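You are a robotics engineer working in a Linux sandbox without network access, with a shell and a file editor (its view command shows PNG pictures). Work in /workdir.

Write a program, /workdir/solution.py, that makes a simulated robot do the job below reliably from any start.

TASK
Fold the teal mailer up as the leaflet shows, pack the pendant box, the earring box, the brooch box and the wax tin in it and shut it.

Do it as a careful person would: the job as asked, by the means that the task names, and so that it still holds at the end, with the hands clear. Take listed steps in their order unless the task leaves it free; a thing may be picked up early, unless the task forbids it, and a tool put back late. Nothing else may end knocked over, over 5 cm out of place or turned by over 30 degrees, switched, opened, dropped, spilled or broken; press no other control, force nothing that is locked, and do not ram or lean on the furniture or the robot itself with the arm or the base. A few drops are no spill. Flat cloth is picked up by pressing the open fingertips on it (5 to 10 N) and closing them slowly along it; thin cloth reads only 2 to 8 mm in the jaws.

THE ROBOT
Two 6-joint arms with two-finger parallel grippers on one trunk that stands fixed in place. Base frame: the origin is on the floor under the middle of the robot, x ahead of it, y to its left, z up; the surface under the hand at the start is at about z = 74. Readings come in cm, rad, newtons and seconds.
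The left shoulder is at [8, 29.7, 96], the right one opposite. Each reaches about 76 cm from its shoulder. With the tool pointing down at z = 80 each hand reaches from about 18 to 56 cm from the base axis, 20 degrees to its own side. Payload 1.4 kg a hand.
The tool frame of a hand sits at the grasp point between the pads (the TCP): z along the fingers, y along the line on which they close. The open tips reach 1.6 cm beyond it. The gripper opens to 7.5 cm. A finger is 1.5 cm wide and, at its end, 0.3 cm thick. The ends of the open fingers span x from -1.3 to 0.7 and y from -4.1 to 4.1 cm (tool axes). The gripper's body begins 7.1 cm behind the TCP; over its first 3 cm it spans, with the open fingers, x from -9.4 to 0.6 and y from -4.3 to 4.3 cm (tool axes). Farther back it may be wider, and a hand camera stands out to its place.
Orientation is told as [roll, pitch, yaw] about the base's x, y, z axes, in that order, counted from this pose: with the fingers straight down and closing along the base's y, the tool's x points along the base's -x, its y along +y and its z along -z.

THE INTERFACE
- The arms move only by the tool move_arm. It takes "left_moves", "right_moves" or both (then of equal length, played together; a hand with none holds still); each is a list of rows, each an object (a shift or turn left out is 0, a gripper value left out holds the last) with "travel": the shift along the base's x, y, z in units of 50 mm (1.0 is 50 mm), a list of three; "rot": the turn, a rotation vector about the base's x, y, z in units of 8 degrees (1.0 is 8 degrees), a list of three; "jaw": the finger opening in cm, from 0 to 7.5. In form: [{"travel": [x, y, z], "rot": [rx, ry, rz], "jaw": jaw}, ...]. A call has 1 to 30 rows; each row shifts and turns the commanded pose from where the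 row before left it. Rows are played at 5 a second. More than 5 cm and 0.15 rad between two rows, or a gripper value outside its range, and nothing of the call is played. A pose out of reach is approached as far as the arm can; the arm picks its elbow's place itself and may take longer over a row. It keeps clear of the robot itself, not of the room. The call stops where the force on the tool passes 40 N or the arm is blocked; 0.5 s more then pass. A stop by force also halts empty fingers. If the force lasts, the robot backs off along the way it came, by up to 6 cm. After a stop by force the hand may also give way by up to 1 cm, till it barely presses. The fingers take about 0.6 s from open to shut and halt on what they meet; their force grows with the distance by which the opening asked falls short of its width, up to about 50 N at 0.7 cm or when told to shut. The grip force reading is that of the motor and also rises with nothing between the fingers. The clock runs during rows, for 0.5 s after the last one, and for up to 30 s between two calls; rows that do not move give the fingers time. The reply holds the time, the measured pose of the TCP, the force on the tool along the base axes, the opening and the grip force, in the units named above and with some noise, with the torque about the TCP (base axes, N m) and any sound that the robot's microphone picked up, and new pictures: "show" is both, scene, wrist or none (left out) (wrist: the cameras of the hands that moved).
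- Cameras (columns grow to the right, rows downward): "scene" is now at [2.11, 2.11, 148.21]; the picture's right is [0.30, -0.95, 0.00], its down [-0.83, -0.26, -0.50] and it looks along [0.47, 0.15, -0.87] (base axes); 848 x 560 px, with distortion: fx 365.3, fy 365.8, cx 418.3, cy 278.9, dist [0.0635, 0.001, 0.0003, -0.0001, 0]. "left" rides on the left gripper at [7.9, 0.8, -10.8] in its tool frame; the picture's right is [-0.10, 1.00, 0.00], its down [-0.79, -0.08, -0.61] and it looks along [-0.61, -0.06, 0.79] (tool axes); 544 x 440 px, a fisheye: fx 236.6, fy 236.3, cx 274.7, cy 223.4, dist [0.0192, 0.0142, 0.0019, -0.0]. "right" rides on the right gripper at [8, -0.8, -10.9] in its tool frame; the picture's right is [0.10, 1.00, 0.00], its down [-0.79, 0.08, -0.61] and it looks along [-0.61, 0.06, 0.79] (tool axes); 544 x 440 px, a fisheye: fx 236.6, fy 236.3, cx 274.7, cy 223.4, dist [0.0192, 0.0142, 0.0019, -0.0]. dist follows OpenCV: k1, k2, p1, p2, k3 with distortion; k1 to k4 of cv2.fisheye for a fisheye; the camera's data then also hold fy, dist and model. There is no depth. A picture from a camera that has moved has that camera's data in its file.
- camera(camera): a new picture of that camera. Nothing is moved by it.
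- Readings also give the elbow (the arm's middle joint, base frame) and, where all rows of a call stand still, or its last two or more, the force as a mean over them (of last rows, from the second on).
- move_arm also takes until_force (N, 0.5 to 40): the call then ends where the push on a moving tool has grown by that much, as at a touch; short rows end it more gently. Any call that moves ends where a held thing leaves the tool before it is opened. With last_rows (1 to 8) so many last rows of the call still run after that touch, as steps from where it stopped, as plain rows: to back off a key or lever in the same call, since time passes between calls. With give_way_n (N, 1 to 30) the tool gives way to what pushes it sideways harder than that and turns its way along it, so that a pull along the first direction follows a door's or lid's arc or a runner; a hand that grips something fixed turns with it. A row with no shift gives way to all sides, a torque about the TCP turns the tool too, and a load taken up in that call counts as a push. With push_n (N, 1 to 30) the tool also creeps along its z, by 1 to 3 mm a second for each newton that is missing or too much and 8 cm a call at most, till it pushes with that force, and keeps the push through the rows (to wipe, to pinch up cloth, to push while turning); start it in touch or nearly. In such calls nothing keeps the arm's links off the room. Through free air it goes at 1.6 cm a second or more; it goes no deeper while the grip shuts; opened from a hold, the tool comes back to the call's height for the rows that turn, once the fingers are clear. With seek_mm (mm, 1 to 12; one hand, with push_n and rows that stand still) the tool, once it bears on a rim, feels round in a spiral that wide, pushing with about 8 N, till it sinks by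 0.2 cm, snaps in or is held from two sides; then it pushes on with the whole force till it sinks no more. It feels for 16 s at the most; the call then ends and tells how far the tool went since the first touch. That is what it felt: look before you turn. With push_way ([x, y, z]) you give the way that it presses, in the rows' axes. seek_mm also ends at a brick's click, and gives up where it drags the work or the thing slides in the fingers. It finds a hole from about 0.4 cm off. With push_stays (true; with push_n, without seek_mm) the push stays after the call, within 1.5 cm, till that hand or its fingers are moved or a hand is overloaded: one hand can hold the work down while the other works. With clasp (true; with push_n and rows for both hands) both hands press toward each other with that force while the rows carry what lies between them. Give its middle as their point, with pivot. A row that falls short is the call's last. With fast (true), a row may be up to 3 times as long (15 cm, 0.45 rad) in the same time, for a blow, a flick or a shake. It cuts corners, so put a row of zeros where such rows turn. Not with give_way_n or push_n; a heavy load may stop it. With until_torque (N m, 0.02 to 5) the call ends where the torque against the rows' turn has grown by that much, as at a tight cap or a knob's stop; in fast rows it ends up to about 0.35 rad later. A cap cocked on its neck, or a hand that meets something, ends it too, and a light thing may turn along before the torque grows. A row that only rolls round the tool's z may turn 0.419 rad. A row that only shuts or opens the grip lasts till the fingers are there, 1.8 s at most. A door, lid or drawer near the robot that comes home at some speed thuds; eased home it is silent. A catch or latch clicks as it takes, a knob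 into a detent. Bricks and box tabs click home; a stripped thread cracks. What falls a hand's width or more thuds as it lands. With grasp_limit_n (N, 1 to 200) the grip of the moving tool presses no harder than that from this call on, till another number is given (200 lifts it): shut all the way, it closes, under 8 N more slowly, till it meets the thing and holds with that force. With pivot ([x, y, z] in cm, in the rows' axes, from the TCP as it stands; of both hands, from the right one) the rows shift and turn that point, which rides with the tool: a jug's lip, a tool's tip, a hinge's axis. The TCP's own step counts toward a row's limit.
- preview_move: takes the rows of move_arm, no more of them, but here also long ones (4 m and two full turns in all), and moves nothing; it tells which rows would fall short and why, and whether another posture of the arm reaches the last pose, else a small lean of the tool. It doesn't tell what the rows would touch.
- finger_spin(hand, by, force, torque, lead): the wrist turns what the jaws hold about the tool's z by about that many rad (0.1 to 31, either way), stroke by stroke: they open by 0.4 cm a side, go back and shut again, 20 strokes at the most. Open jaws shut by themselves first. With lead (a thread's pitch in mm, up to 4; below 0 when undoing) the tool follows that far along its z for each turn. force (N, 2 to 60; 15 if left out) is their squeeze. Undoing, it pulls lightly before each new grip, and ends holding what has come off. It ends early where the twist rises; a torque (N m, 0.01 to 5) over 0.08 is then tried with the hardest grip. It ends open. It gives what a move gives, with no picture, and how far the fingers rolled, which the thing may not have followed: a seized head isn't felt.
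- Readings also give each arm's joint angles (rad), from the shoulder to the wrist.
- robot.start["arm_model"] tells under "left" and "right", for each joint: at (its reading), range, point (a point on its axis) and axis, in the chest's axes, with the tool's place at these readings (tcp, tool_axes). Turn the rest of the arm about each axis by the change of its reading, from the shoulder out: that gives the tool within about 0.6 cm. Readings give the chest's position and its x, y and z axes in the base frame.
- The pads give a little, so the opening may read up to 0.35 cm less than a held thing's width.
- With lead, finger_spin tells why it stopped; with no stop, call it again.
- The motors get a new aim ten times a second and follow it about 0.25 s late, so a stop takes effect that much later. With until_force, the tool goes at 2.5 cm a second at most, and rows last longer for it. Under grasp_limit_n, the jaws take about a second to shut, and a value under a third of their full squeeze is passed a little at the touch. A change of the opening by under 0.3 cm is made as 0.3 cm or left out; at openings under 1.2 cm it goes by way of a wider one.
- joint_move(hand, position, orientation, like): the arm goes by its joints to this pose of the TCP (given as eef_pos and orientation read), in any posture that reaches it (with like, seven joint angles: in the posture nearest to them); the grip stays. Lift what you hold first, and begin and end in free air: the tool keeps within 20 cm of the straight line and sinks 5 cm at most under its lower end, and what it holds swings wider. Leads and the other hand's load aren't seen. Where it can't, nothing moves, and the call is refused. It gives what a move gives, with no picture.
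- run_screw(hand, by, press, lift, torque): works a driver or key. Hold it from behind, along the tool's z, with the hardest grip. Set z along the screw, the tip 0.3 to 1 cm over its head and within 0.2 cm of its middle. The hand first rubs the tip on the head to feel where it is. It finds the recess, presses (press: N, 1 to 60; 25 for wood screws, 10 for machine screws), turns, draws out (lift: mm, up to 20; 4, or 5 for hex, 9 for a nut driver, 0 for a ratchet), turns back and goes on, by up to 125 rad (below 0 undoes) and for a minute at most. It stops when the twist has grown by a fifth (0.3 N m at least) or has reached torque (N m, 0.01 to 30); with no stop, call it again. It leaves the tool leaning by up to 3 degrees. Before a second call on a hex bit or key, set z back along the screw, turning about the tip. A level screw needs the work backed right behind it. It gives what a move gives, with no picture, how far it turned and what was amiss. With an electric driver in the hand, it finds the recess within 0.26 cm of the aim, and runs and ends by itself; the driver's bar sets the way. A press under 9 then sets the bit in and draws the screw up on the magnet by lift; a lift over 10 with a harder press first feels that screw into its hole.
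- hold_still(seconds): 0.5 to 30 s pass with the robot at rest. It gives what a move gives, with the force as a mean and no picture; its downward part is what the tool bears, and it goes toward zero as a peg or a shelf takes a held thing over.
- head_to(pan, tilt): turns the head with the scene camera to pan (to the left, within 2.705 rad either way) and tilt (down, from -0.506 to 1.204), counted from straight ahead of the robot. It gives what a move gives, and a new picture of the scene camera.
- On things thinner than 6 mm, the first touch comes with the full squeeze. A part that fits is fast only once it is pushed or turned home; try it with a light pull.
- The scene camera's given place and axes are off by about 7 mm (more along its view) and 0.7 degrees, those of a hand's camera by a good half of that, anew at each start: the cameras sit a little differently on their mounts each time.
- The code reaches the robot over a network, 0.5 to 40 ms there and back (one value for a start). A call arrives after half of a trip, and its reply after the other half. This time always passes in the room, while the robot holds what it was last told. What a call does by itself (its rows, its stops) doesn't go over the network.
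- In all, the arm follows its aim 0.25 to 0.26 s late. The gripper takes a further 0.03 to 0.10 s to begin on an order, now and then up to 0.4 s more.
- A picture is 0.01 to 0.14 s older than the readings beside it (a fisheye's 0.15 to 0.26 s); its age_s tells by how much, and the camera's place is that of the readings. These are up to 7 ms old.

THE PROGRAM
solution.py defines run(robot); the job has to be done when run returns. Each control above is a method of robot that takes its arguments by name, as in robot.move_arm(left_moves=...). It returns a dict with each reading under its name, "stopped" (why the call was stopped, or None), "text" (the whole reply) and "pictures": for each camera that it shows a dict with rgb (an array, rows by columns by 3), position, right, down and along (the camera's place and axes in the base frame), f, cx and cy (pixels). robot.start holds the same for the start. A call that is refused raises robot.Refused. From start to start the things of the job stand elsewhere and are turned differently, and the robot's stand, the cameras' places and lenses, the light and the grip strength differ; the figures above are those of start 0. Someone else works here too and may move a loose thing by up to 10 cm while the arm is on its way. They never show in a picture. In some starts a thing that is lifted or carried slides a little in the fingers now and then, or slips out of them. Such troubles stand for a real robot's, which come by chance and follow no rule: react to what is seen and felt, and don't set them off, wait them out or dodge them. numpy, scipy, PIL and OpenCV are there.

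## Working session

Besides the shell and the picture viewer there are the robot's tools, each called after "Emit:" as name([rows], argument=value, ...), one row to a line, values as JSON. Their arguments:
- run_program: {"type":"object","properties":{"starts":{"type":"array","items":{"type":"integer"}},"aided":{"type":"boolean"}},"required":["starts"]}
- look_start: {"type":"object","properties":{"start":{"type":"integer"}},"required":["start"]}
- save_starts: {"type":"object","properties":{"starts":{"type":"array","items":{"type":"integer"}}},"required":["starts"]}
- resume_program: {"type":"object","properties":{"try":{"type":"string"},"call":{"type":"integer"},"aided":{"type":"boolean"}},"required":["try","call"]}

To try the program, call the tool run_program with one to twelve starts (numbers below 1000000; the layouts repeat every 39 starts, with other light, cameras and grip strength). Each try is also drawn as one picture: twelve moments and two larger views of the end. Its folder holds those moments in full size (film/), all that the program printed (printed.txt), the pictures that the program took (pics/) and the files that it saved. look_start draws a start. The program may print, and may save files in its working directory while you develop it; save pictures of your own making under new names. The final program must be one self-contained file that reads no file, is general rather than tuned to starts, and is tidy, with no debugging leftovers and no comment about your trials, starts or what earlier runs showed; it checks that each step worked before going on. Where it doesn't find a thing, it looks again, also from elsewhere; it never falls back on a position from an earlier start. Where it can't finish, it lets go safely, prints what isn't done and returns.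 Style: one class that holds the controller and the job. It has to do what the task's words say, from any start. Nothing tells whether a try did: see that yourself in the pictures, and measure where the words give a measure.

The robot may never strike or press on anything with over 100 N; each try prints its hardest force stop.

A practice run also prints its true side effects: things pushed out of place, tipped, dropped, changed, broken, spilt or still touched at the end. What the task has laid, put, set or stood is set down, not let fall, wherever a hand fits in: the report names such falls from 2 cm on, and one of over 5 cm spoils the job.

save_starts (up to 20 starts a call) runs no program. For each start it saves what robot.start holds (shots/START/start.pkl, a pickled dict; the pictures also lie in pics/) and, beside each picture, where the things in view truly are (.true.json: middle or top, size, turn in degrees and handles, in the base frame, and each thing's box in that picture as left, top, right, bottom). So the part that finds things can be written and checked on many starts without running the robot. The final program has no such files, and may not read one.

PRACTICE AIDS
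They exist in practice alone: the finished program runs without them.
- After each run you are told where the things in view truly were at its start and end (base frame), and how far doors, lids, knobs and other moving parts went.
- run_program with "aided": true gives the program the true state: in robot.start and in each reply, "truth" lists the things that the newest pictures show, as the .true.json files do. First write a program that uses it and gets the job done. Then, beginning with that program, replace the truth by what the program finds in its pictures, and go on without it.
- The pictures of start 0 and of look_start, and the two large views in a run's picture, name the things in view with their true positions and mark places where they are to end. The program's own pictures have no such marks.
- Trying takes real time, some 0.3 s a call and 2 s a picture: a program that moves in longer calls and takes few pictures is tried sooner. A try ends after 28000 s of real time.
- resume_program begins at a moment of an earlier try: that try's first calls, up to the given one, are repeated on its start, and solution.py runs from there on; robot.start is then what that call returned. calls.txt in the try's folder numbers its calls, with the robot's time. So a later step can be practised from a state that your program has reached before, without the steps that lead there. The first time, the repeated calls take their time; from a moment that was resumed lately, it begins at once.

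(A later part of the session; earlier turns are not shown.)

Emit:
run_program(starts=[200,201,202,203,204,205,206,207,208,209,210,211], aided=false)

```text
start 200: the program ran to its end; ended at 1226 s after 565 calls; force stops 0; side effects: none; picture: runs/122_start200/film.png
truly, at the start (base frame, cm): teal mailer middle [44.4, -5.1, 74.1], turned -74.0 degrees; pendant box middle [61.9, 18.3, 74.9], turned -109.0 degrees; teal mailer inside top [44.8, -5.0, 74.3], turned -74.0 degrees; earring box middle [66.7, -18.6, 74.9], turned -125.0 degrees; brooch box middle [54.9, -29.5, 74.9], turned -48.0 degrees; wax tin middle [42.9, 25.8, 74.8], turned -141.0 degrees; teal mailer right front ear middle [39.9, -17.4, 74.1], turned to -0.0 degrees (shut 90.0, open 0.0); teal mailer left inner wall middle [39.7, 11.7, 74.1], turned to -0.0 degrees (shut 90.0, open 0.0); teal mailer left wall top middle [40.5, 8.9, 74.1], turned to -0.0 degrees (shut 90.0, open 0.0); teal mailer front wall middle [36.9, -7.2, 74.1], turned to 0.0 degrees (shut 90.0, open 0.0); teal mailer left outer wall middle [41.3, 6.0, 74.1], turned to -0.0 degrees (shut 90.0, open 0.0); teal mailer right outer wall middle [47.5, -16.1, 74.1], turned to -0.0 degrees (shut 90.0, open 0.0); teal mailer right wall top middle [48.3, -19.0, 74.1], turned to -0.0 degrees (shut 90.0, open 0.0); teal mailer left front ear middle [34.2, 3.2, 74.1], turned to -0.0 degrees (shut 90.0, open 0.0); teal mailer right inner wall middle [49.1, -21.8, 74.1], turned to -0.0 degrees (shut 90.0, open 0.0); teal mailer left back ear middle [48.9, 7.3, 74.1], turned to 0.0 degrees (shut 90.0, open 0.0)
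truly, at the end (base frame, cm): teal mailer left wall top middle [41.1, 8.8, 79.4], turned to 90.7 degrees (shut 90.0, open 0.0); teal mailer left outer wall middle [41.1, 9.2, 76.8], turned to 89.5 degrees (shut 90.0, open 0.0); teal mailer left inner wall middle [41.1, 8.5, 76.9], turned to 88.5 degrees (shut 90.0, open 0.0); teal mailer left lid wing middle [41.1, 8.1, 77.3], turned to 88.8 degrees (shut 90.0, open 0.0); teal mailer right wall top middle [40.3, -8.2, 79.4], turned to 92.9 degrees (shut 90.0, open 0.0); teal mailer right outer wall middle [40.3, -8.5, 76.8], turned to 89.5 degrees (shut 90.0, open 0.0); teal mailer right inner wall middle [40.3, -7.8, 76.8], turned to 86.3 degrees (shut 90.0, open 0.0); teal mailer right lid wing middle [40.4, -7.4, 77.3], turned to 88.8 degrees (shut 90.0, open 0.0); teal mailer front wall middle [35.5, 0.6, 76.8], turned to 89.1 degrees (shut 90.0, open 0.0); teal mailer lid middle [40.7, 0.3, 79.2], turned to 91.2 degrees (shut 90.0, open 0.0); teal mailer back wall middle [45.8, 0.1, 76.8], turned to 91.4 degrees (shut 90.0, open 0.0)
truly, parts that move: teal mailer right front ear turns from 90 (shut) to 0 (open) degrees: -0 at the start, -17.3 to 141.4 on the way, 89.4 at the end; teal mailer left inner wall turns from 90 (shut) to 0 (open) degrees: -0 at the start, -4.6 to 111.8 on the way, 88.5 at the end; teal mailer left wall top turns from 90 (shut) to 0 (open) degrees: -0 at the start, -0 to 108.2 on the way, 90.7 at the end; teal mailer front wall turns from 90 (shut) to 0 (open) degrees: 0 at the start, 0 to 142.5 on the way, 89.1 at the end; teal mailer left outer wall turns from 90 (shut) to 0 (open) degrees: -0 at the start, -0 to 90.4 on the way, 89.5 at the end; teal mailer right outer wall turns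 from 90 (shut) to 0 (open) degrees: -0 at the start, -0 to 90.5 on the way, 89.5 at the end; teal mailer right wall top turns from 90 (shut) to 0 (open) degrees: -0 at the start, -0 to 100.7 on the way, 92.9 at the end; teal mailer left front ear turns from 90 (shut) to 0 (open) degrees: -0 at the start, -17.3 to 141.4 on the way, 89.4 at the end
The mailer is folded, packed and shut.

start 201: the program ran to its end; ended at 1362 s after 637 calls; force stops 0; side effects: none; picture: runs/122_start201/film.png
truly, at the start (base frame, cm): teal mailer middle [34.9, 6.6, 74.1], turned -104.0 degrees; pendant box middle [57.7, 17.2, 74.9], turned 18.0 degrees; teal mailer inside top [35.3, 6.5, 74.3], turned -104.0 degrees; earring box middle [32.4, -19.0, 74.9], turned 42.0 degrees; brooch box middle [52.4, -24.3, 74.9], turned -41.0 degrees; wax tin middle [29.8, 30.6, 74.8], turned -33.0 degrees; teal mailer right inner wall middle [30.8, -10.3, 74.1], turned to -0.0 degrees (shut 90.0, open 0.0); teal mailer right wall top middle [31.5, -7.5, 74.1], turned to -0.0 degrees (shut 90.0, open 0.0); teal mailer left front ear middle [30.0, 18.8, 74.1], turned to -0.0 degrees (shut 90.0, open 0.0); teal mailer left outer wall middle [37.6, 17.8, 74.1], turned to -0.0 degrees (shut 90.0, open 0.0); teal mailer left wall top middle [38.3, 20.7, 74.1], turned to -0.0 degrees (shut 90.0, open 0.0); teal mailer right outer wall middle [32.2, -4.6, 74.1], turned to -0.0 degrees (shut 90.0, open 0.0); teal mailer left inner wall middle [39.0, 23.5, 74.1], turned to -0.0 degrees (shut 90.0, open 0.0); teal mailer right back ear middle [39.8, -5.6, 74.1], turned to 0.0 degrees (shut 90.0, open 0.0); teal mailer right front ear middle [24.9, -2.0, 74.1], turned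 to -0.0 degrees (shut 90.0, open 0.0); teal mailer left back ear middle [44.9, 15.2, 74.1], turned to 0.0 degrees (shut 90.0, open 0.0)
truly, at the end (base frame, cm): teal mailer left wall top middle [42.0, 8.8, 79.4], turned to 93.2 degrees (shut 90.0, open 0.0); teal mailer right wall top middle [42.3, -8.3, 79.4], turned to 93.1 degrees (shut 90.0, open 0.0); teal mailer left outer wall middle [42.0, 9.1, 76.8], turned to 89.5 degrees (shut 90.0, open 0.0); teal mailer left inner wall middle [42.0, 8.4, 76.8], turned to 86.0 degrees (shut 90.0, open 0.0); teal mailer left lid wing middle [42.0, 8.0, 77.3], turned to 88.8 degrees (shut 90.0, open 0.0); teal mailer right outer wall middle [42.3, -8.6, 76.8], turned to 89.5 degrees (shut 90.0, open 0.0); teal mailer right inner wall middle [42.3, -7.9, 76.8], turned to 86.1 degrees (shut 90.0, open 0.0); teal mailer right lid wing middle [42.3, -7.5, 77.3], turned to 88.8 degrees (shut 90.0, open 0.0); teal mailer front wall middle [36.9, 0.2, 76.8], turned to 89.1 degrees (shut 90.0, open 0.0); teal mailer lid middle [42.2, 0.3, 79.2], turned to 91.3 degrees (shut 90.0, open 0.0); teal mailer back wall middle [47.2, 0.3, 76.8], turned to 91.4 degrees (shut 90.0, open 0.0)
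truly, parts that move: teal mailer right inner wall turns from 90 (shut) to 0 (open) degrees: -0 at the start, -3.7 to 110.3 on the way, 86.1 at the end; teal mailer right wall top turns from 90 (shut) to 0 (open) degrees: -0 at the start, -0 to 104.4 on the way, 93.1 at the end; teal mailer left front ear turns from 90 (shut) to 0 (open) degrees: -0 at the start, -17.2 to 151.1 on the way, 89.4 at the end; teal mailer left outer wall turns from 90 (shut) to 0 (open) degrees: -0 at the start, -0 to 90.4 on the way, 89.5 at the end; teal mailer left wall top turns from 90 (shut) to 0 (open) degrees: -0 at the start, -0 to 109.7 on the way, 93.2 at the end; teal mailer right outer wall turns from 90 (shut) to 0 (open) degrees: -0 at the start, -0 to 90.5 on the way, 89.5 at the end; teal mailer left inner wall turns from 90 (shut) to 0 (open) degrees: -0 at the start, -3.8 to 110.9 on the way, 86 at the end; teal mailer right back ear turns from 90 (shut) to 0 (open) degrees: 0 at the start, -1.1 to 144.2 on the way, 89.4 at the end
While trying to lay the things ready: the jaws missed the pendant box.
While trying to pack the pendant box: a move was cut short (stopped in row 4 (left hand): the held thing left the tool; the commanded pose is now the measured one).
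The mailer is folded, packed and shut.

start 202: the program ran to its end; ended at 1327 s after 608 calls; force stops 0; side effects: none; picture: runs/122_start202/film.png
truly, at the start (base frame, cm): teal mailer middle [45.8, -8.0, 74.1], turned -113.0 degrees; pendant box middle [44.7, 17.2, 74.9], turned 3.0 degrees; teal mailer inside top [46.1, -8.1, 74.3], turned -113.0 degrees; earring box middle [45.2, -32.5, 74.9], turned 153.0 degrees; brooch box middle [60.3, -31.4, 74.9], turned -124.0 degrees; wax tin middle [57.2, 19.5, 74.8], turned 149.0 degrees; teal mailer right front ear middle [34.5, -14.8, 74.1], turned to -0.0 degrees (shut 90.0, open 0.0); teal mailer right inner wall middle [39.0, -24.0, 74.1], turned to -0.0 degrees (shut 90.0, open 0.0); teal mailer right wall top middle [40.1, -21.3, 74.1], turned to -0.0 degrees (shut 90.0, open 0.0); teal mailer right outer wall middle [41.3, -18.5, 74.1], turned to -0.0 degrees (shut 90.0, open 0.0); teal mailer right back ear middle [48.7, -20.8, 74.1], turned to 0.0 degrees (shut 90.0, open 0.0); teal mailer front wall middle [38.6, -4.9, 74.1], turned to 0.0 degrees (shut 90.0, open 0.0); teal mailer back wall middle [53.0, -11.0, 74.1], turned to -0.0 degrees (shut 90.0, open 0.0); teal mailer right lid wing middle [56.3, -22.8, 74.1], turned to 0.0 degrees (shut 90.0, open 0.0); teal mailer lid middle [60.0, -14.0, 74.1], turned to -0.0 degrees (shut 90.0, open 0.0); teal mailer left front ear middle [42.9, 4.9, 74.1], turned to -0.0 degrees (shut 90.0, open 0.0)
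truly, at the end (base frame, cm): teal mailer left wall top middle [41.8, 8.0, 79.4], turned to 93.0 degrees (shut 90.0, open 0.0); teal mailer right wall top middle [42.9, -9.0, 79.4], turned to 91.4 degrees (shut 90.0, open 0.0); teal mailer left outer wall middle [41.8, 8.4, 76.8], turned to 89.5 degrees (shut 90.0, open 0.0); teal mailer right outer wall middle [42.9, -9.3, 76.8], turned to 89.5 degrees (shut 90.0, open 0.0); teal mailer right inner wall middle [42.8, -8.6, 76.9], turned to 87.8 degrees (shut 90.0, open 0.0); teal mailer left inner wall middle [41.9, 7.7, 76.8], turned to 86.2 degrees (shut 90.0, open 0.0); teal mailer right lid wing middle [42.9, -8.2, 77.3], turned to 88.8 degrees (shut 90.0, open 0.0); teal mailer left lid wing middle [41.9, 7.3, 77.3], turned to 88.8 degrees (shut 90.0, open 0.0); teal mailer front wall middle [37.2, -0.8, 76.8], turned to 89.1 degrees (shut 90.0, open 0.0); teal mailer lid middle [42.4, -0.5, 79.2], turned to 91.3 degrees (shut 90.0, open 0.0); teal mailer back wall middle [47.4, -0.2, 76.8], turned to 91.3 degrees (shut 90.0, open 0.0)
truly, parts that move: teal mailer right front ear turns from 90 (shut) to 0 (open) degrees: -0 at the start, -16.2 to 140.4 on the way, 89.4 at the end; teal mailer right inner wall turns from 90 (shut) to 0 (open) degrees: -0 at the start, -2.4 to 110.5 on the way, 87.8 at the end; teal mailer right wall top turns from 90 (shut) to 0 (open) degrees: -0 at the start, -0 to 102.3 on the way, 91.4 at the end; teal mailer right outer wall turns from 90 (shut) to 0 (open) degrees: -0 at the start, -0 to 90.5 on the way, 89.5 at the end; teal mailer right back ear turns from 90 (shut) to 0 (open) degrees: 0 at the start, -7.7 to 140.3 on the way, 89.4 at the end; teal mailer front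 wall turns from 90 (shut) to 0 (open) degrees: 0 at the start, 0 to 142.1 on the way, 89.1 at the end; teal mailer back wall turns from 90 (shut) to 0 (open) degrees: -0 at the start, -0 to 91.5 on the way, 91.3 at the end; teal mailer right lid wing turns from 90 (shut) to 0 (open) degrees: 0 at the start, 0 to 145.2 on the way, 88.8 at the end
While trying to lay the things ready: the jaws missed the earring box.
The mailer is folded, packed and shut.

start 203: the program ran to its end; ended at 1363 s after 624 calls; force stops 0; side effects: none; picture: runs/122_start203/film.png
truly, at the start (base frame, cm): teal mailer middle [29.8, 1.1, 74.1], turned -126.0 degrees; pendant box middle [50.1, 24.3, 74.9], turned 38.0 degrees; teal mailer inside top [30.1, 0.9, 74.3], turned -126.0 degrees; earring box middle [48.2, -23.7, 74.9], turned -55.0 degrees; brooch box middle [35.7, -31.8, 74.9], turned 101.0 degrees; wax tin middle [53.9, 13.6, 74.8], turned 103.0 degrees; teal mailer right back ear middle [29.6, -12.0, 74.1], turned to 0.0 degrees (shut 90.0, open 0.0); teal mailer right lid wing middle [36.5, -15.8, 74.1], turned to 0.0 degrees (shut 90.0, open 0.0); teal mailer right wall top middle [21.2, -10.5, 74.1], turned to -0.0 degrees (shut 90.0, open 0.0); teal mailer right outer wall middle [22.9, -8.1, 74.1], turned to -0.0 degrees (shut 90.0, open 0.0); teal mailer right inner wall middle [19.4, -12.9, 74.1], turned to -0.0 degrees (shut 90.0, open 0.0); teal mailer back wall middle [36.0, -3.5, 74.1], turned to -0.0 degrees (shut 90.0, open 0.0); teal mailer lid middle [42.2, -8.0, 74.1], turned to -0.0 degrees (shut 90.0, open 0.0); teal mailer right front ear middle [17.2, -2.9, 74.1], turned to -0.0 degrees (shut 90.0, open 0.0); teal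 mailer tuck flap middle [48.0, -12.3, 74.1], turned to -0.0 degrees (shut 90.0, open 0.0); teal mailer front wall middle [23.5, 5.8, 74.1], turned to 0.0 degrees (shut 90.0, open 0.0)
truly, at the end (base frame, cm): teal mailer left wall top middle [41.4, 9.2, 79.4], turned to 93.2 degrees (shut 90.0, open 0.0); teal mailer right wall top middle [42.1, -7.8, 79.4], turned to 92.5 degrees (shut 90.0, open 0.0); teal mailer left outer wall middle [41.4, 9.6, 76.8], turned to 89.5 degrees (shut 90.0, open 0.0); teal mailer right outer wall middle [42.2, -8.1, 76.8], turned to 89.5 degrees (shut 90.0, open 0.0); teal mailer left inner wall middle [41.4, 8.8, 76.8], turned to 86.0 degrees (shut 90.0, open 0.0); teal mailer left lid wing middle [41.5, 8.4, 77.3], turned to 88.8 degrees (shut 90.0, open 0.0); teal mailer right inner wall middle [42.1, -7.4, 76.9], turned to 86.7 degrees (shut 90.0, open 0.0); teal mailer right lid wing middle [42.2, -7.0, 77.3], turned to 88.8 degrees (shut 90.0, open 0.0); teal mailer front wall middle [36.6, 0.5, 76.8], turned to 89.1 degrees (shut 90.0, open 0.0); teal mailer lid middle [41.8, 0.7, 79.2], turned to 91.3 degrees (shut 90.0, open 0.0); teal mailer back wall middle [46.9, 0.9, 76.8], turned to 91.4 degrees (shut 90.0, open 0.0)
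truly, parts that move: teal mailer right back ear turns from 90 (shut) to 0 (open) degrees: 0 at the start, -6.7 to 136.8 on the way, 89.4 at the end; teal mailer right lid wing turns from 90 (shut) to 0 (open) degrees: 0 at the start, 0 to 146 on the way, 88.8 at the end; teal mailer right wall top turns from 90 (shut) to 0 (open) degrees: -0 at the start, -0 to 104.5 on the way, 92.5 at the end; teal mailer right outer wall turns from 90 (shut) to 0 (open) degrees: -0 at the start, -0 to 90.5 on the way, 89.5 at the end; teal mailer right inner wall turns from 90 (shut) to 0 (open) degrees: -0 at the start, -1.5 to 111.5 on the way, 86.7 at the end; teal mailer back wall turns from 90 (shut) to 0 (open) degrees: -0 at the start, -0.1 to 91.5 on the way, 91.4 at the end; teal mailer lid turns from 90 (shut) to 0 (open) degrees: -0 at the start, -4.3 to 91.3 on the way, 91.3 at the end; teal mailer right front ear turns from 90 (shut) to 0 (open) degrees: -0 at the start, -10.6 to 139.7 on the way, 89.4 at the end
While trying to lay the things ready: the jaws missed the pendant box.
The mailer is folded, packed and shut.

start 204: the program ran to its end; ended at 1315 s after 610 calls; force stops 0; side effects: none; picture: runs/122_start204/film.png
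truly, at the start (base frame, cm): teal mailer middle [47.1, -8.4, 74.1], turned -73.0 degrees; pendant box middle [64.8, 30.3, 74.9], turned -77.0 degrees; teal mailer inside top [47.5, -8.2, 74.3], turned -73.0 degrees; earring box middle [65.8, -26.2, 74.9], turned 30.0 degrees; brooch box middle [71.8, -18.6, 74.9], turned 141.0 degrees; wax tin middle [68.2, 13.2, 74.8], turned 110.0 degrees; teal mailer front wall middle [39.7, -10.6, 74.1], turned to 0.0 degrees (shut 90.0, open 0.0); teal mailer right front ear middle [42.9, -20.9, 74.1], turned to -0.0 degrees (shut 90.0, open 0.0); teal mailer right outer wall middle [50.5, -19.4, 74.1], turned to -0.0 degrees (shut 90.0, open 0.0); teal mailer right wall top middle [51.3, -22.2, 74.1], turned to -0.0 degrees (shut 90.0, open 0.0); teal mailer left front ear middle [36.6, -0.3, 74.1], turned to -0.0 degrees (shut 90.0, open 0.0); teal mailer right inner wall middle [52.2, -25.0, 74.1], turned to -0.0 degrees (shut 90.0, open 0.0); teal mailer left outer wall middle [43.7, 2.6, 74.1], turned to -0.0 degrees (shut 90.0, open 0.0); teal mailer right back ear middle [57.6, -16.4, 74.1], turned to 0.0 degrees (shut 90.0, open 0.0); teal mailer back wall middle [54.6, -6.1, 74.1], turned to -0.0 degrees (shut 90.0, open 0.0); teal mailer left wall top middle [42.9, 5.5, 74.1], turned to -0.0 degrees (shut 90.0, open 0.0)
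truly, at the end (base frame, cm): teal mailer left wall top middle [42.9, 10.6, 79.4], turned to 91.3 degrees (shut 90.0, open 0.0); teal mailer left outer wall middle [42.9, 11.0, 76.8], turned to 89.5 degrees (shut 90.0, open 0.0); teal mailer left inner wall middle [42.9, 10.3, 76.9], turned to 87.9 degrees (shut 90.0, open 0.0); teal mailer left lid wing middle [43.0, 9.9, 77.3], turned to 88.8 degrees (shut 90.0, open 0.0); teal mailer right wall top middle [43.0, -6.4, 79.4], turned to 93.1 degrees (shut 90.0, open 0.0); teal mailer right outer wall middle [43.0, -6.7, 76.8], turned to 89.5 degrees (shut 90.0, open 0.0); teal mailer right inner wall middle [43.0, -6.0, 76.8], turned to 86.1 degrees (shut 90.0, open 0.0); teal mailer front wall middle [37.8, 2.1, 76.8], turned to 89.1 degrees (shut 90.0, open 0.0); teal mailer lid middle [43.0, 2.1, 79.2], turned to 91.2 degrees (shut 90.0, open 0.0); teal mailer back wall middle [48.1, 2.1, 76.8], turned to 91.4 degrees (shut 90.0, open 0.0)
truly, parts that move: teal mailer front wall turns from 90 (shut) to 0 (open) degrees: 0 at the start, 0 to 140.8 on the way, 89.1 at the end; teal mailer right front ear turns from 90 (shut) to 0 (open) degrees: -0 at the start, -12.8 to 139.4 on the way, 89.4 at the end; teal mailer right outer wall turns from 90 (shut) to 0 (open) degrees: -0 at the start, -0 to 90.5 on the way, 89.5 at the end; teal mailer right wall top turns from 90 (shut) to 0 (open) degrees: -0 at the start, -0 to 98.4 on the way, 93.1 at the end; teal mailer left front ear turns from 90 (shut) to 0 (open) degrees: -0 at the start, -12.8 to 136 on the way, 89.4 at the end; teal mailer right inner wall turns from 90 (shut) to 0 (open) degrees: -0 at the start, -0 to 107 on the way, 86.1 at the end; teal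 mailer left outer wall turns from 90 (shut) to 0 (open) degrees: -0 at the start, -0 to 90.5 on the way, 89.5 at the end; teal mailer right back ear turns from 90 (shut) to 0 (open) degrees: 0 at the start, -7.7 to 140.4 on the way, 89.4 at the end
The mailer is folded, packed and shut.

start 205: the program ran to its end; ended at 1628 s after 591 calls; force stops 0; side effects: none; picture: runs/122_start205/film.png
truly, at the start (base frame, cm): teal mailer middle [33.6, 9.9, 74.1], turned 158.0 degrees; pendant box middle [53.7, 29.0, 74.9], turned -126.0 degrees; teal mailer inside top [33.4, 9.5, 74.3], turned 158.0 degrees; earring box middle [46.3, -23.8, 74.9], turned 99.0 degrees; brooch box middle [48.8, -12.9, 74.9], turned 111.0 degrees; wax tin middle [44.8, 27.1, 74.8], turned 160.0 degrees; teal mailer lid middle [27.8, -4.4, 74.1], turned to -0.0 degrees (shut 90.0, open 0.0); teal mailer tuck flap middle [25.1, -11.2, 74.1], turned to -0.0 degrees (shut 90.0, open 0.0); teal mailer back wall middle [30.7, 2.7, 74.1], turned to -0.0 degrees (shut 90.0, open 0.0); teal mailer right lid wing middle [18.9, -0.9, 74.1], turned to 0.0 degrees (shut 90.0, open 0.0); teal mailer left lid wing middle [36.7, -8.1, 74.1], turned to 0.0 degrees (shut 90.0, open 0.0); teal mailer right back ear middle [20.8, 6.8, 74.1], turned to 0.0 degrees (shut 90.0, open 0.0); teal mailer left back ear middle [40.7, -1.2, 74.1], turned to 0.0 degrees (shut 90.0, open 0.0); teal mailer right outer wall middle [22.9, 14.2, 74.1], turned to -0.0 degrees (shut 90.0, open 0.0); teal mailer left outer wall middle [44.2, 5.6, 74.1], turned to -0.0 degrees (shut 90.0, open 0.0); teal mailer right wall top middle [20.1, 15.3, 74.1], turned to -0.0 degrees (shut 90.0, open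 0.0)
truly, at the end (base frame, cm): teal mailer middle [33.2, 15.4, 74.2], turned -141.0 degrees; pendant box middle [53.5, 30.2, 74.9], turned -91.0 degrees; teal mailer inside top [33.4, 15.1, 74.3], turned -141.0 degrees; earring box middle [48.9, -31.3, 74.9], turned 89.0 degrees; brooch box middle [38.8, -31.3, 74.9], turned 89.0 degrees; wax tin middle [37.9, 36.4, 74.8], turned 129.0 degrees; teal mailer left front ear middle [36.6, 28.2, 74.2], turned to 0.0 degrees (shut 90.0, open 0.0); teal mailer front wall middle [28.3, 21.4, 74.2], turned to -0.0 degrees (shut 90.0, open 0.0); teal mailer left outer wall middle [42.1, 22.7, 74.2], turned to 0.0 degrees (shut 90.0, open 0.0); teal mailer left wall top middle [44.4, 24.6, 74.2], turned to -0.0 degrees (shut 90.0, open 0.0); teal mailer left inner wall middle [46.6, 26.4, 74.2], turned to 0.0 degrees (shut 90.0, open 0.0); teal mailer right front ear middle [20.0, 14.6, 74.2], turned to 0.0 degrees (shut 90.0, open 0.0); teal mailer left back ear middle [46.3, 16.3, 74.2], turned to 0.0 degrees (shut 90.0, open 0.0); teal mailer back wall middle [38.1, 9.4, 74.2], turned to -0.0 degrees (shut 90.0, open 0.0); teal mailer right lid wing middle [35.6, -2.7, 74.2], turned to 0.0 degrees (shut 90.0, open 0.0); teal mailer right outer wall middle [24.3, 8.2, 74.2], turned to 0.0 degrees (shut 90.0, open 0.0)
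truly, parts that move: teal mailer lid turns from 90 (shut) to 0 (open) degrees: -0 at the start, -0 to -0 on the way, 0 at the end; teal mailer tuck flap turns from 90 (shut) to 0 (open) degrees: -0 at the start, -0 to -0 on the way, 0 at the end; teal mailer back wall turns from 90 (shut) to 0 (open) degrees: -0 at the start, -0 to -0 on the way, -0 at the end; teal mailer right lid wing turns from 90 (shut) to 0 (open) degrees: 0 at the start, 0 to 0 on the way, 0 at the end; teal mailer left lid wing turns from 90 (shut) to 0 (open) degrees: 0 at the start, 0 to 0 on the way, 0 at the end; teal mailer right back ear turns from 90 (shut) to 0 (open) degrees: 0 at the start, 0 to 0 on the way, 0 at the end; teal mailer left back ear turns from 90 (shut) to 0 (open) degrees: 0 at the start, 0 to 0 on the way, 0 at the end; teal mailer right outer wall turns from 90 (shut) to 0 (open) degrees: -0 at the start, -0 to -0 on the way, 0 at the end
Not done: push the mailer into place, and all that follows it (60 tries have failed).

start 206: the program ran to its end; ended at 1236 s after 571 calls; force stops 0; side effects: none; picture: runs/122_start206/film.png
truly, at the start (base frame, cm): teal mailer middle [38.4, -10.7, 74.1], turned -108.0 degrees; pendant box middle [40.9, 20.8, 74.9], turned -50.0 degrees; teal mailer inside top [38.8, -10.9, 74.3], turned -108.0 degrees; earring box middle [55.5, -31.0, 74.9], turned -159.0 degrees; brooch box middle [49.5, -39.3, 74.9], turned 173.0 degrees; wax tin middle [58.7, 16.6, 74.8], turned -41.0 degrees; teal mailer right wall top middle [33.9, -24.5, 74.1], turned to -0.0 degrees (shut 90.0, open 0.0); teal mailer right outer wall middle [34.8, -21.7, 74.1], turned to -0.0 degrees (shut 90.0, open 0.0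); teal mailer right inner wall middle [33.0, -27.3, 74.1], turned to -0.0 degrees (shut 90.0, open 0.0); teal mailer right back ear middle [42.3, -23.3, 74.1], turned to 0.0 degrees (shut 90.0, open 0.0); teal mailer right front ear middle [27.8, -18.6, 74.1], turned to -0.0 degrees (shut 90.0, open 0.0); teal mailer right lid wing middle [50.1, -24.7, 74.1], turned to 0.0 degrees (shut 90.0, open 0.0); teal mailer back wall middle [45.8, -13.2, 74.1], turned to -0.0 degrees (shut 90.0, open 0.0); teal mailer front wall middle [31.0, -8.3, 74.1], turned to 0.0 degrees (shut 90.0, open 0.0); teal mailer lid middle [53.1, -15.5, 74.1], turned to -0.0 degrees (shut 90.0, open 0.0); teal mailer tuck flap middle [60.0, -17.8, 74.1], turned to -0.0 degrees (shut 90.0, open 0.0)
truly, at the end (base frame, cm): teal mailer left wall top middle [41.7, 9.0, 79.4], turned to 92.3 degrees (shut 90.0, open 0.0); teal mailer left outer wall middle [41.7, 9.3, 76.8], turned to 89.5 degrees (shut 90.0, open 0.0); teal mailer left inner wall middle [41.7, 8.6, 76.9], turned to 87.0 degrees (shut 90.0, open 0.0); teal mailer left lid wing middle [41.8, 8.2, 77.3], turned to 88.8 degrees (shut 90.0, open 0.0); teal mailer right wall top middle [42.2, -8.1, 79.4], turned to 93.7 degrees (shut 90.0, open 0.0); teal mailer right outer wall middle [42.2, -8.4, 76.8], turned to 89.5 degrees (shut 90.0, open 0.0); teal mailer right inner wall middle [42.2, -7.7, 76.8], turned to 85.6 degrees (shut 90.0, open 0.0); teal mailer right lid wing middle [42.2, -7.3, 77.3], turned to 88.8 degrees (shut 90.0, open 0.0); teal mailer front wall middle [36.7, 0.3, 76.8], turned to 89.1 degrees (shut 90.0, open 0.0); teal mailer lid middle [42.0, 0.5, 79.2], turned to 91.3 degrees (shut 90.0, open 0.0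); teal mailer back wall middle [47.0, 0.6, 76.8], turned to 91.4 degrees (shut 90.0, open 0.0)
truly, parts that move: teal mailer right wall top turns from 90 (shut) to 0 (open) degrees: -0 at the start, -0 to 99.2 on the way, 93.7 at the end; teal mailer right outer wall turns from 90 (shut) to 0 (open) degrees: -0 at the start, -0 to 90.5 on the way, 89.5 at the end; teal mailer right inner wall turns from 90 (shut) to 0 (open) degrees: -0 at the start, -1.1 to 108.7 on the way, 85.6 at the end; teal mailer right back ear turns from 90 (shut) to 0 (open) degrees: 0 at the start, -7.5 to 139.6 on the way, 89.4 at the end; teal mailer right front ear turns from 90 (shut) to 0 (open) degrees: -0 at the start, -16.8 to 143.1 on the way, 89.4 at the end; teal mailer right lid wing turns from 90 (shut) to 0 (open) degrees: 0 at the start, 0 to 142.7 on the way, 88.8 at the end; teal mailer back wall turns from 90 (shut) to 0 (open) degrees: -0 at the start, -0.1 to 91.5 on the way, 91.4 at the end; teal mailer front wall turns from 90 (shut) to 0 (open) degrees: 0 at the start, 0 to 142.3 on the way, 89.1 at the end
The mailer is folded, packed and shut.

start 207: the program ran to its end; ended at 1364 s after 645 calls; force stops 0; side effects: none; picture: runs/122_start207/film.png
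truly, at the start (base frame, cm): teal mailer middle [41.9, 5.9, 74.1], turned -84.0 degrees; pendant box middle [35.6, 30.5, 74.9], turned -111.0 degrees; teal mailer inside top [42.3, 5.9, 74.3], turned -84.0 degrees; earring box middle [56.3, -16.1, 74.9], turned 162.0 degrees; brooch box middle [71.7, 18.8, 74.9], turned 63.0 degrees; wax tin middle [48.8, 29.2, 74.8], turned 85.0 degrees; teal mailer right front ear middle [35.3, -5.5, 74.1], turned to -0.0 degrees (shut 90.0, open 0.0); teal mailer right outer wall middle [43.0, -5.6, 74.1], turned to -0.0 degrees (shut 90.0, open 0.0); teal mailer right wall top middle [43.3, -8.5, 74.1], turned to -0.0 degrees (shut 90.0, open 0.0); teal mailer right inner wall middle [43.6, -11.4, 74.1], turned to -0.0 degrees (shut 90.0, open 0.0); teal mailer left inner wall middle [40.1, 23.2, 74.1], turned to -0.0 degrees (shut 90.0, open 0.0); teal mailer left front ear middle [33.2, 15.8, 74.1], turned to -0.0 degrees (shut 90.0, open 0.0); teal mailer left wall top middle [40.4, 20.3, 74.1], turned to -0.0 degrees (shut 90.0, open 0.0); teal mailer front wall middle [34.1, 5.1, 74.1], turned to 0.0 degrees (shut 90.0, open 0.0); teal mailer left outer wall middle [40.7, 17.3, 74.1], turned to -0.0 degrees (shut 90.0, open 0.0); teal mailer right back ear middle [50.5, -4.0, 74.1], turned to 0.0 degrees (shut 90.0, open 0.0)
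truly, at the end (base frame, cm): teal mailer left wall top middle [42.1, 9.2, 79.4], turned to 91.4 degrees (shut 90.0, open 0.0); teal mailer left outer wall middle [42.1, 9.5, 76.8], turned to 89.5 degrees (shut 90.0, open 0.0); teal mailer left inner wall middle [42.1, 8.8, 76.9], turned to 87.8 degrees (shut 90.0, open 0.0); teal mailer right wall top middle [42.6, -7.9, 79.4], turned to 93.2 degrees (shut 90.0, open 0.0); teal mailer right outer wall middle [42.7, -8.2, 76.8], turned to 89.5 degrees (shut 90.0, open 0.0); teal mailer right inner wall middle [42.6, -7.5, 76.8], turned to 86.1 degrees (shut 90.0, open 0.0); teal mailer right lid wing middle [42.7, -7.1, 77.3], turned to 88.8 degrees (shut 90.0, open 0.0); teal mailer front wall middle [37.2, 0.5, 76.8], turned to 89.1 degrees (shut 90.0, open 0.0); teal mailer lid middle [42.4, 0.6, 79.2], turned to 91.3 degrees (shut 90.0, open 0.0); teal mailer back wall middle [47.5, 0.8, 76.8], turned to 91.4 degrees (shut 90.0, open 0.0)
truly, parts that move: teal mailer right front ear turns from 90 (shut) to 0 (open) degrees: -0 at the start, -22.4 to 139.2 on the way, 89.4 at the end; teal mailer right outer wall turns from 90 (shut) to 0 (open) degrees: -0 at the start, -0.1 to 90.5 on the way, 89.5 at the end; teal mailer right wall top turns from 90 (shut) to 0 (open) degrees: -0 at the start, -0 to 107.7 on the way, 93.2 at the end; teal mailer right inner wall turns from 90 (shut) to 0 (open) degrees: -0 at the start, -3.5 to 109.7 on the way, 86.1 at the end; teal mailer left inner wall turns from 90 (shut) to 0 (open) degrees: -0 at the start, -0.4 to 111.3 on the way, 87.8 at the end; teal mailer left front ear turns from 90 (shut) to 0 (open) degrees: -0 at the start, -22.4 to 138.2 on the way, 89.4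 at the end; teal mailer left wall top turns from 90 (shut) to 0 (open) degrees: -0 at the start, -0 to 101.8 on the way, 91.4 at the end; teal mailer front wall turns from 90 (shut) to 0 (open) degrees: 0 at the start, 0 to 144.3 on the way, 89.1 at the end
While trying to lay the things ready: the jaws missed the pendant box.
While trying to pack the pendant box: a move was cut short (stopped in row 4 (left hand): the held thing left the tool; the commanded pose is now the measured one).
While trying to lay the things ready: the pendant box is not where it was.
The mailer is folded, packed and shut.

start 208: the program ran to its end; ended at 1348 s after 627 calls; force stops 0; side effects: none; picture: runs/122_start208/film.png
truly, at the start (base frame, cm): teal mailer middle [41.5, -19.7, 74.1], turned -92.0 degrees; pendant box middle [54.9, 13.6, 74.9], turned 2.0 degrees; teal mailer inside top [41.9, -19.7, 74.3], turned -92.0 degrees; earring box middle [55.8, -37.3, 74.9], turned 83.0 degrees; brooch box middle [61.3, -41.0, 74.9], turned -88.0 degrees; wax tin middle [52.5, 2.1, 74.8], turned -57.0 degrees; teal mailer right front ear middle [33.5, -30.1, 74.1], turned to -0.0 degrees (shut 90.0, open 0.0); teal mailer front wall middle [33.7, -19.4, 74.1], turned to 0.0 degrees (shut 90.0, open 0.0); teal mailer right outer wall middle [41.1, -31.2, 74.1], turned to -0.0 degrees (shut 90.0, open 0.0); teal mailer right wall top middle [41.0, -34.2, 74.1], turned to -0.0 degrees (shut 90.0, open 0.0); teal mailer right inner wall middle [40.9, -37.1, 74.1], turned to -0.0 degrees (shut 90.0, open 0.0); teal mailer left front ear middle [34.2, -8.7, 74.1], turned to -0.0 degrees (shut 90.0, open 0.0); teal mailer right back ear middle [48.8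, -30.6, 74.1], turned to 0.0 degrees (shut 90.0, open 0.0); teal mailer back wall middle [49.3, -19.9, 74.1], turned to -0.0 degrees (shut 90.0, open 0.0); teal mailer left outer wall middle [41.9, -8.2, 74.1], turned to -0.0 degrees (shut 90.0, open 0.0); teal mailer left wall top middle [42.0, -5.2, 74.1], turned to -0.0 degrees (shut 90.0, open 0.0)
truly, at the end (base frame, cm): teal mailer left wall top middle [40.9, 9.4, 79.4], turned to 92.1 degrees (shut 90.0, open 0.0); teal mailer left outer wall middle [40.9, 9.8, 76.8], turned to 89.5 degrees (shut 90.0, open 0.0); teal mailer right wall top middle [40.8, -7.6, 79.4], turned to 93.4 degrees (shut 90.0, open 0.0); teal mailer left inner wall middle [40.9, 9.1, 76.9], turned to 87.1 degrees (shut 90.0, open 0.0); teal mailer left lid wing middle [40.9, 8.7, 77.3], turned to 88.8 degrees (shut 90.0, open 0.0); teal mailer right outer wall middle [40.8, -7.9, 76.8], turned to 89.5 degrees (shut 90.0, open 0.0); teal mailer right inner wall middle [40.8, -7.2, 76.8], turned to 85.8 degrees (shut 90.0, open 0.0); teal mailer right lid wing middle [40.8, -6.8, 77.3], turned to 88.8 degrees (shut 90.0, open 0.0); teal mailer front wall middle [35.6, 0.9, 76.8], turned to 89.1 degrees (shut 90.0, open 0.0); teal mailer lid middle [40.9, 0.9, 79.2], turned to 91.3 degrees (shut 90.0, open 0.0); teal mailer back wall middle [45.9, 0.9, 76.8], turned to 91.4 degrees (shut 90.0, open 0.0)
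truly, parts that move: teal mailer right front ear turns from 90 (shut) to 0 (open) degrees: -0 at the start, -14.2 to 137.4 on the way, 89.4 at the end; teal mailer front wall turns from 90 (shut) to 0 (open) degrees: 0 at the start, 0 to 141.5 on the way, 89.1 at the end; teal mailer right outer wall turns from 90 (shut) to 0 (open) degrees: -0 at the start, -0 to 90.5 on the way, 89.5 at the end; teal mailer right wall top turns from 90 (shut) to 0 (open) degrees: -0 at the start, -0 to 105.4 on the way, 93.4 at the end; teal mailer right inner wall turns from 90 (shut) to 0 (open) degrees: -0 at the start, -3.1 to 108.3 on the way, 85.8 at the end; teal mailer left front ear turns from 90 (shut) to 0 (open) degrees: -0 at the start, -14.2 to 138.5 on the way, 89.4 at the end; teal mailer right back ear turns from 90 (shut) to 0 (open) degrees: 0 at the start, -7.4 to 137.7 on the way, 89.4 at the end; teal mailer back wall turns from 90 (shut) to 0 (open) degrees: -0 at the start, -0.1 to 91.5 on the way, 91.4 at the end
While trying to lay the things ready: a move was cut short (out of reach).
While trying to pack the pendant box: a move was cut short (stopped in row 17 (left hand): the held thing left the tool; the commanded pose is now the measured one).
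The mailer is folded, packed and shut.

start 209: the program ran to its end; ended at 1272 s after 575 calls; force stops 1, the hardest at 40 N; side effects: none; picture: runs/122_start209/film.png
truly, at the start (base frame, cm): teal mailer middle [34.8, 2.5, 74.1], turned -80.0 degrees; pendant box middle [47.0, 28.4, 74.9], turned 131.0 degrees; teal mailer inside top [35.2, 2.6, 74.3], turned -80.0 degrees; earring box middle [37.7, -24.8, 74.9], turned -14.0 degrees; brooch box middle [46.9, -18.5, 74.9], turned -90.0 degrees; wax tin middle [55.0, 23.8, 74.8], turned -82.0 degrees; teal mailer right front ear middle [29.2, -9.4, 74.1], turned to -0.0 degrees (shut 90.0, open 0.0); teal mailer front wall middle [27.2, 1.1, 74.1], turned to 0.0 degrees (shut 90.0, open 0.0); teal mailer right outer wall middle [36.9, -8.8, 74.1], turned to -0.0 degrees (shut 90.0, open 0.0); teal mailer right wall top middle [37.4, -11.8, 74.1], turned to -0.0 degrees (shut 90.0, open 0.0); teal mailer right inner wall middle [38.0, -14.6, 74.1], turned to -0.0 degrees (shut 90.0, open 0.0); teal mailer right back ear middle [44.3, -6.7, 74.1], turned to 0.0 degrees (shut 90.0, open 0.0); teal mailer left front ear middle [25.3, 11.7, 74.1], turned to -0.0 degrees (shut 90.0, open 0.0); teal mailer back wall middle [42.5, 3.9, 74.1], turned to -0.0 degrees (shut 90.0, open 0.0); teal mailer left outer wall middle [32.7, 13.8, 74.1], turned to -0.0 degrees (shut 90.0, open 0.0); teal mailer left wall top middle [32.2, 16.7, 74.1], turned to -0.0 degrees (shut 90.0, open 0.0)
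truly, at the end (base frame, cm): teal mailer left wall top middle [40.2, 9.3, 79.4], turned to 92.9 degrees (shut 90.0, open 0.0); teal mailer left outer wall middle [40.2, 9.7, 76.8], turned to 89.5 degrees (shut 90.0, open 0.0); teal mailer right wall top middle [41.3, -7.7, 79.4], turned to 92.2 degrees (shut 90.0, open 0.0); teal mailer left inner wall middle [40.2, 9.0, 76.8], turned to 86.3 degrees (shut 90.0, open 0.0); teal mailer left lid wing middle [40.3, 8.6, 77.3], turned to 88.8 degrees (shut 90.0, open 0.0); teal mailer right outer wall middle [41.3, -8.0, 76.8], turned to 89.5 degrees (shut 90.0, open 0.0); teal mailer right inner wall middle [41.3, -7.3, 76.9], turned to 87.0 degrees (shut 90.0, open 0.0); teal mailer right lid wing middle [41.3, -6.9, 77.3], turned to 88.8 degrees (shut 90.0, open 0.0); teal mailer lid middle [40.8, 0.8, 79.2], turned to 91.3 degrees (shut 90.0, open 0.0); teal mailer front wall middle [35.6, 0.5, 76.8], turned to 89.2 degrees (shut 90.0, open 0.0); teal mailer back wall middle [45.8, 1.2, 76.8], turned to 91.3 degrees (shut 90.0, open 0.0)
truly, parts that move: teal mailer right front ear turns from 90 (shut) to 0 (open) degrees: -0 at the start, -18.6 to 136.3 on the way, 89.4 at the end; teal mailer front wall turns from 90 (shut) to 0 (open) degrees: 0 at the start, 0 to 143 on the way, 89.2 at the end; teal mailer right outer wall turns from 90 (shut) to 0 (open) degrees: -0 at the start, -0 to 90.5 on the way, 89.5 at the end; teal mailer right wall top turns from 90 (shut) to 0 (open) degrees: -0 at the start, -0 to 95.8 on the way, 92.2 at the end; teal mailer right inner wall turns from 90 (shut) to 0 (open) degrees: -0 at the start, -0 to 110 on the way, 87 at the end; teal mailer right back ear turns from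 90 (shut) to 0 (open) degrees: 0 at the start, -8.1 to 138.3 on the way, 89.4 at the end; teal mailer left front ear turns from 90 (shut) to 0 (open) degrees: -0 at the start, -18.6 to 141 on the way, 89.4 at the end; teal mailer back wall turns from 90 (shut) to 0 (open) degrees: -0 at the start, -0.1 to 91.5 on the way, 91.3 at the end
While trying to raise the front wall: a move was cut short (stopped in row 15 (right hand): the force on the tool passed its limit at 40 N (the readings are from after the stop); the commanded pose is now the measured one).
The mailer is folded, packed and shut.

start 210: the program ran to its end; ended at 1360 s after 632 calls; force stops 0; side effects: none; picture: runs/122_start210/film.png
truly, at the start (base frame, cm): teal mailer middle [30.8, -1.9, 74.1], turned -82.0 degrees; pendant box middle [39.5, 24.4, 74.9], turned -26.0 degrees; teal mailer inside top [31.2, -1.9, 74.3], turned -82.0 degrees; earring box middle [64.4, -26.7, 74.9], turned -37.0 degrees; brooch box middle [55.3, -11.0, 74.9], turned -93.0 degrees; wax tin middle [47.3, 21.5, 74.8], turned 23.0 degrees; teal mailer left inner wall middle [28.5, 15.3, 74.1], turned to -0.0 degrees (shut 90.0, open 0.0); teal mailer left back ear middle [37.0, 9.7, 74.1], turned to 0.0 degrees (shut 90.0, open 0.0); teal mailer left wall top middle [28.9, 12.4, 74.1], turned to -0.0 degrees (shut 90.0, open 0.0); teal mailer left outer wall middle [29.3, 9.4, 74.1], turned to -0.0 degrees (shut 90.0, open 0.0); teal mailer left lid wing middle [44.9, 9.7, 74.1], turned to 0.0 degrees (shut 90.0, open 0.0); teal mailer right front ear middle [24.7, -13.6, 74.1], turned to -0.0 degrees (shut 90.0, open 0.0); teal mailer front wall middle [23.1, -3.0, 74.1], turned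 to 0.0 degrees (shut 90.0, open 0.0); teal mailer left front ear middle [21.8, 7.6, 74.1], turned to -0.0 degrees (shut 90.0, open 0.0); teal mailer right outer wall middle [32.4, -13.3, 74.1], turned to -0.0 degrees (shut 90.0, open 0.0); teal mailer right wall top middle [32.8, -16.3, 74.1], turned to -0.0 degrees (shut 90.0, open 0.0)
truly, at the end (base frame, cm): teal mailer left wall top middle [41.2, 9.5, 79.4], turned to 91.7 degrees (shut 90.0, open 0.0); teal mailer left outer wall middle [41.2, 9.8, 76.8], turned to 89.5 degrees (shut 90.0, open 0.0); teal mailer left inner wall middle [41.2, 9.1, 76.9], turned to 87.5 degrees (shut 90.0, open 0.0); teal mailer left lid wing middle [41.2, 8.7, 77.3], turned to 88.8 degrees (shut 90.0, open 0.0); teal mailer right wall top middle [41.0, -7.6, 79.4], turned to 92.4 degrees (shut 90.0, open 0.0); teal mailer right outer wall middle [41.0, -7.9, 76.8], turned to 89.5 degrees (shut 90.0, open 0.0); teal mailer right inner wall middle [41.0, -7.2, 76.9], turned to 86.8 degrees (shut 90.0, open 0.0); teal mailer right lid wing middle [41.1, -6.8, 77.3], turned to 88.8 degrees (shut 90.0, open 0.0); teal mailer front wall middle [35.9, 1.0, 76.8], turned to 89.1 degrees (shut 90.0, open 0.0); teal mailer lid middle [41.1, 1.0, 79.2], turned to 91.3 degrees (shut 90.0, open 0.0); teal mailer back wall middle [46.2, 0.9, 76.8], turned to 91.3 degrees (shut 90.0, open 0.0)
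truly, parts that move: teal mailer left inner wall turns from 90 (shut) to 0 (open) degrees: -0 at the start, -2.8 to 110 on the way, 87.5 at the end; teal mailer left back ear turns from 90 (shut) to 0 (open) degrees: 0 at the start, -1.3 to 138.3 on the way, 89.4 at the end; teal mailer left wall top turns from 90 (shut) to 0 (open) degrees: -0 at the start, -0.1 to 101.6 on the way, 91.7 at the end; teal mailer left outer wall turns from 90 (shut) to 0 (open) degrees: -0 at the start, -0 to 90.5 on the way, 89.5 at the end; teal mailer left lid wing turns from 90 (shut) to 0 (open) degrees: 0 at the start, 0 to 149.8 on the way, 88.8 at the end; teal mailer right front ear turns from 90 (shut) to 0 (open) degrees: -0 at the start, -7 to 142.1 on the way, 89.4 at the end; teal mailer front wall turns from 90 (shut) to 0 (open) degrees: 0 at the start, -0.1 to 138 on the way, 89.1 at the end; teal mailer left front ear turns from 90 (shut) to 0 (open) degrees: -0 at the start, -7 to 141.9 on the way, 89.4 at the end
While trying to lay the things ready: a move was cut short (stopped in row 4 (right hand): the held thing left the tool; the commanded pose is now the measured one).
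While trying to lay the things ready: a move was cut short (stopped in row 8 (right hand): the held thing left the tool; the commanded pose is now the measured one).
The mailer is folded, packed and shut.

start 211: the program ran to its end; ended at 1223 s after 551 calls; force stops 0; side effects: none; picture: runs/122_start211/film.png
truly, at the start (base frame, cm): teal mailer middle [39.5, -14.7, 74.1], turned -102.0 degrees; pendant box middle [50.4, 12.4, 74.9], turned -29.0 degrees; teal mailer inside top [39.9, -14.8, 74.3], turned -102.0 degrees; earring box middle [56.0, -33.9, 74.9], turned -128.0 degrees; brooch box middle [53.3, -41.4, 74.9], turned 95.0 degrees; wax tin middle [55.1, 22.8, 74.8], turned 141.0 degrees; teal mailer right front ear middle [29.8, -23.7, 74.1], turned to -0.0 degrees (shut 90.0, open 0.0); teal mailer right outer wall middle [37.1, -26.0, 74.1], turned to -0.0 degrees (shut 90.0, open 0.0); teal mailer right wall top middle [36.5, -28.9, 74.1], turned to -0.0 degrees (shut 90.0, open 0.0); teal mailer front wall middle [31.9, -13.2, 74.1], turned to 0.0 degrees (shut 90.0, open 0.0); teal mailer right inner wall middle [35.9, -31.8, 74.1], turned to -0.0 degrees (shut 90.0, open 0.0); teal mailer left front ear middle [34.2, -2.7, 74.1], turned to -0.0 degrees (shut 90.0, open 0.0); teal mailer left inner wall middle [43.0, 2.3, 74.1], turned to -0.0 degrees (shut 90.0, open 0.0); teal mailer left wall top middle [42.4, -0.6, 74.1], turned to -0.0 degrees (shut 90.0, open 0.0); teal mailer right back ear middle [44.8, -26.8, 74.1], turned to 0.0 degrees (shut 90.0, open 0.0); teal mailer left outer wall middle [41.8, -3.5, 74.1], turned to -0.0 degrees (shut 90.0, open 0.0)
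truly, at the end (base frame, cm): teal mailer right wall top middle [43.4, -8.1, 79.4], turned to 91.9 degrees (shut 90.0, open 0.0); teal mailer left wall top middle [41.9, 8.9, 79.4], turned to 93.5 degrees (shut 90.0, open 0.0); teal mailer right outer wall middle [43.4, -8.4, 76.8], turned to 89.5 degrees (shut 90.0, open 0.0); teal mailer left outer wall middle [41.8, 9.3, 76.8], turned to 89.5 degrees (shut 90.0, open 0.0); teal mailer right inner wall middle [43.3, -7.7, 76.9], turned to 87.4 degrees (shut 90.0, open 0.0); teal mailer right lid wing middle [43.3, -7.3, 77.3], turned to 88.8 degrees (shut 90.0, open 0.0); teal mailer left inner wall middle [41.9, 8.5, 76.8], turned to 85.7 degrees (shut 90.0, open 0.0); teal mailer left lid wing middle [42.0, 8.1, 77.3], turned to 88.8 degrees (shut 90.0, open 0.0); teal mailer front wall middle [37.4, 0.0, 76.8], turned to 89.1 degrees (shut 90.0, open 0.0); teal mailer lid middle [42.6, 0.4, 79.2], turned to 91.3 degrees (shut 90.0, open 0.0); teal mailer back wall middle [47.7, 0.9, 76.8], turned to 91.4 degrees (shut 90.0, open 0.0)
truly, parts that move: teal mailer right front ear turns from 90 (shut) to 0 (open) degrees: -0 at the start, -12 to 140 on the way, 89.4 at the end; teal mailer right outer wall turns from 90 (shut) to 0 (open) degrees: -0 at the start, -0 to 90.5 on the way, 89.5 at the end; teal mailer right wall top turns from 90 (shut) to 0 (open) degrees: -0 at the start, -0 to 106.4 on the way, 91.9 at the end; teal mailer front wall turns from 90 (shut) to 0 (open) degrees: 0 at the start, 0 to 140.4 on the way, 89.1 at the end; teal mailer right inner wall turns from 90 (shut) to 0 (open) degrees: -0 at the start, -3.6 to 111.2 on the way, 87.4 at the end; teal mailer left front ear turns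 from 90 (shut) to 0 (open) degrees: -0 at the start, -12 to 137.2 on the way, 89.4 at the end; teal mailer left inner wall turns from 90 (shut) to 0 (open) degrees: -0 at the start, -0 to 109.3 on the way, 85.7 at the end; teal mailer left wall top turns from 90 (shut) to 0 (open) degrees: -0 at the start, -0.1 to 99.4 on the way, 93.5 at the end
The mailer is folded, packed and shut.
```

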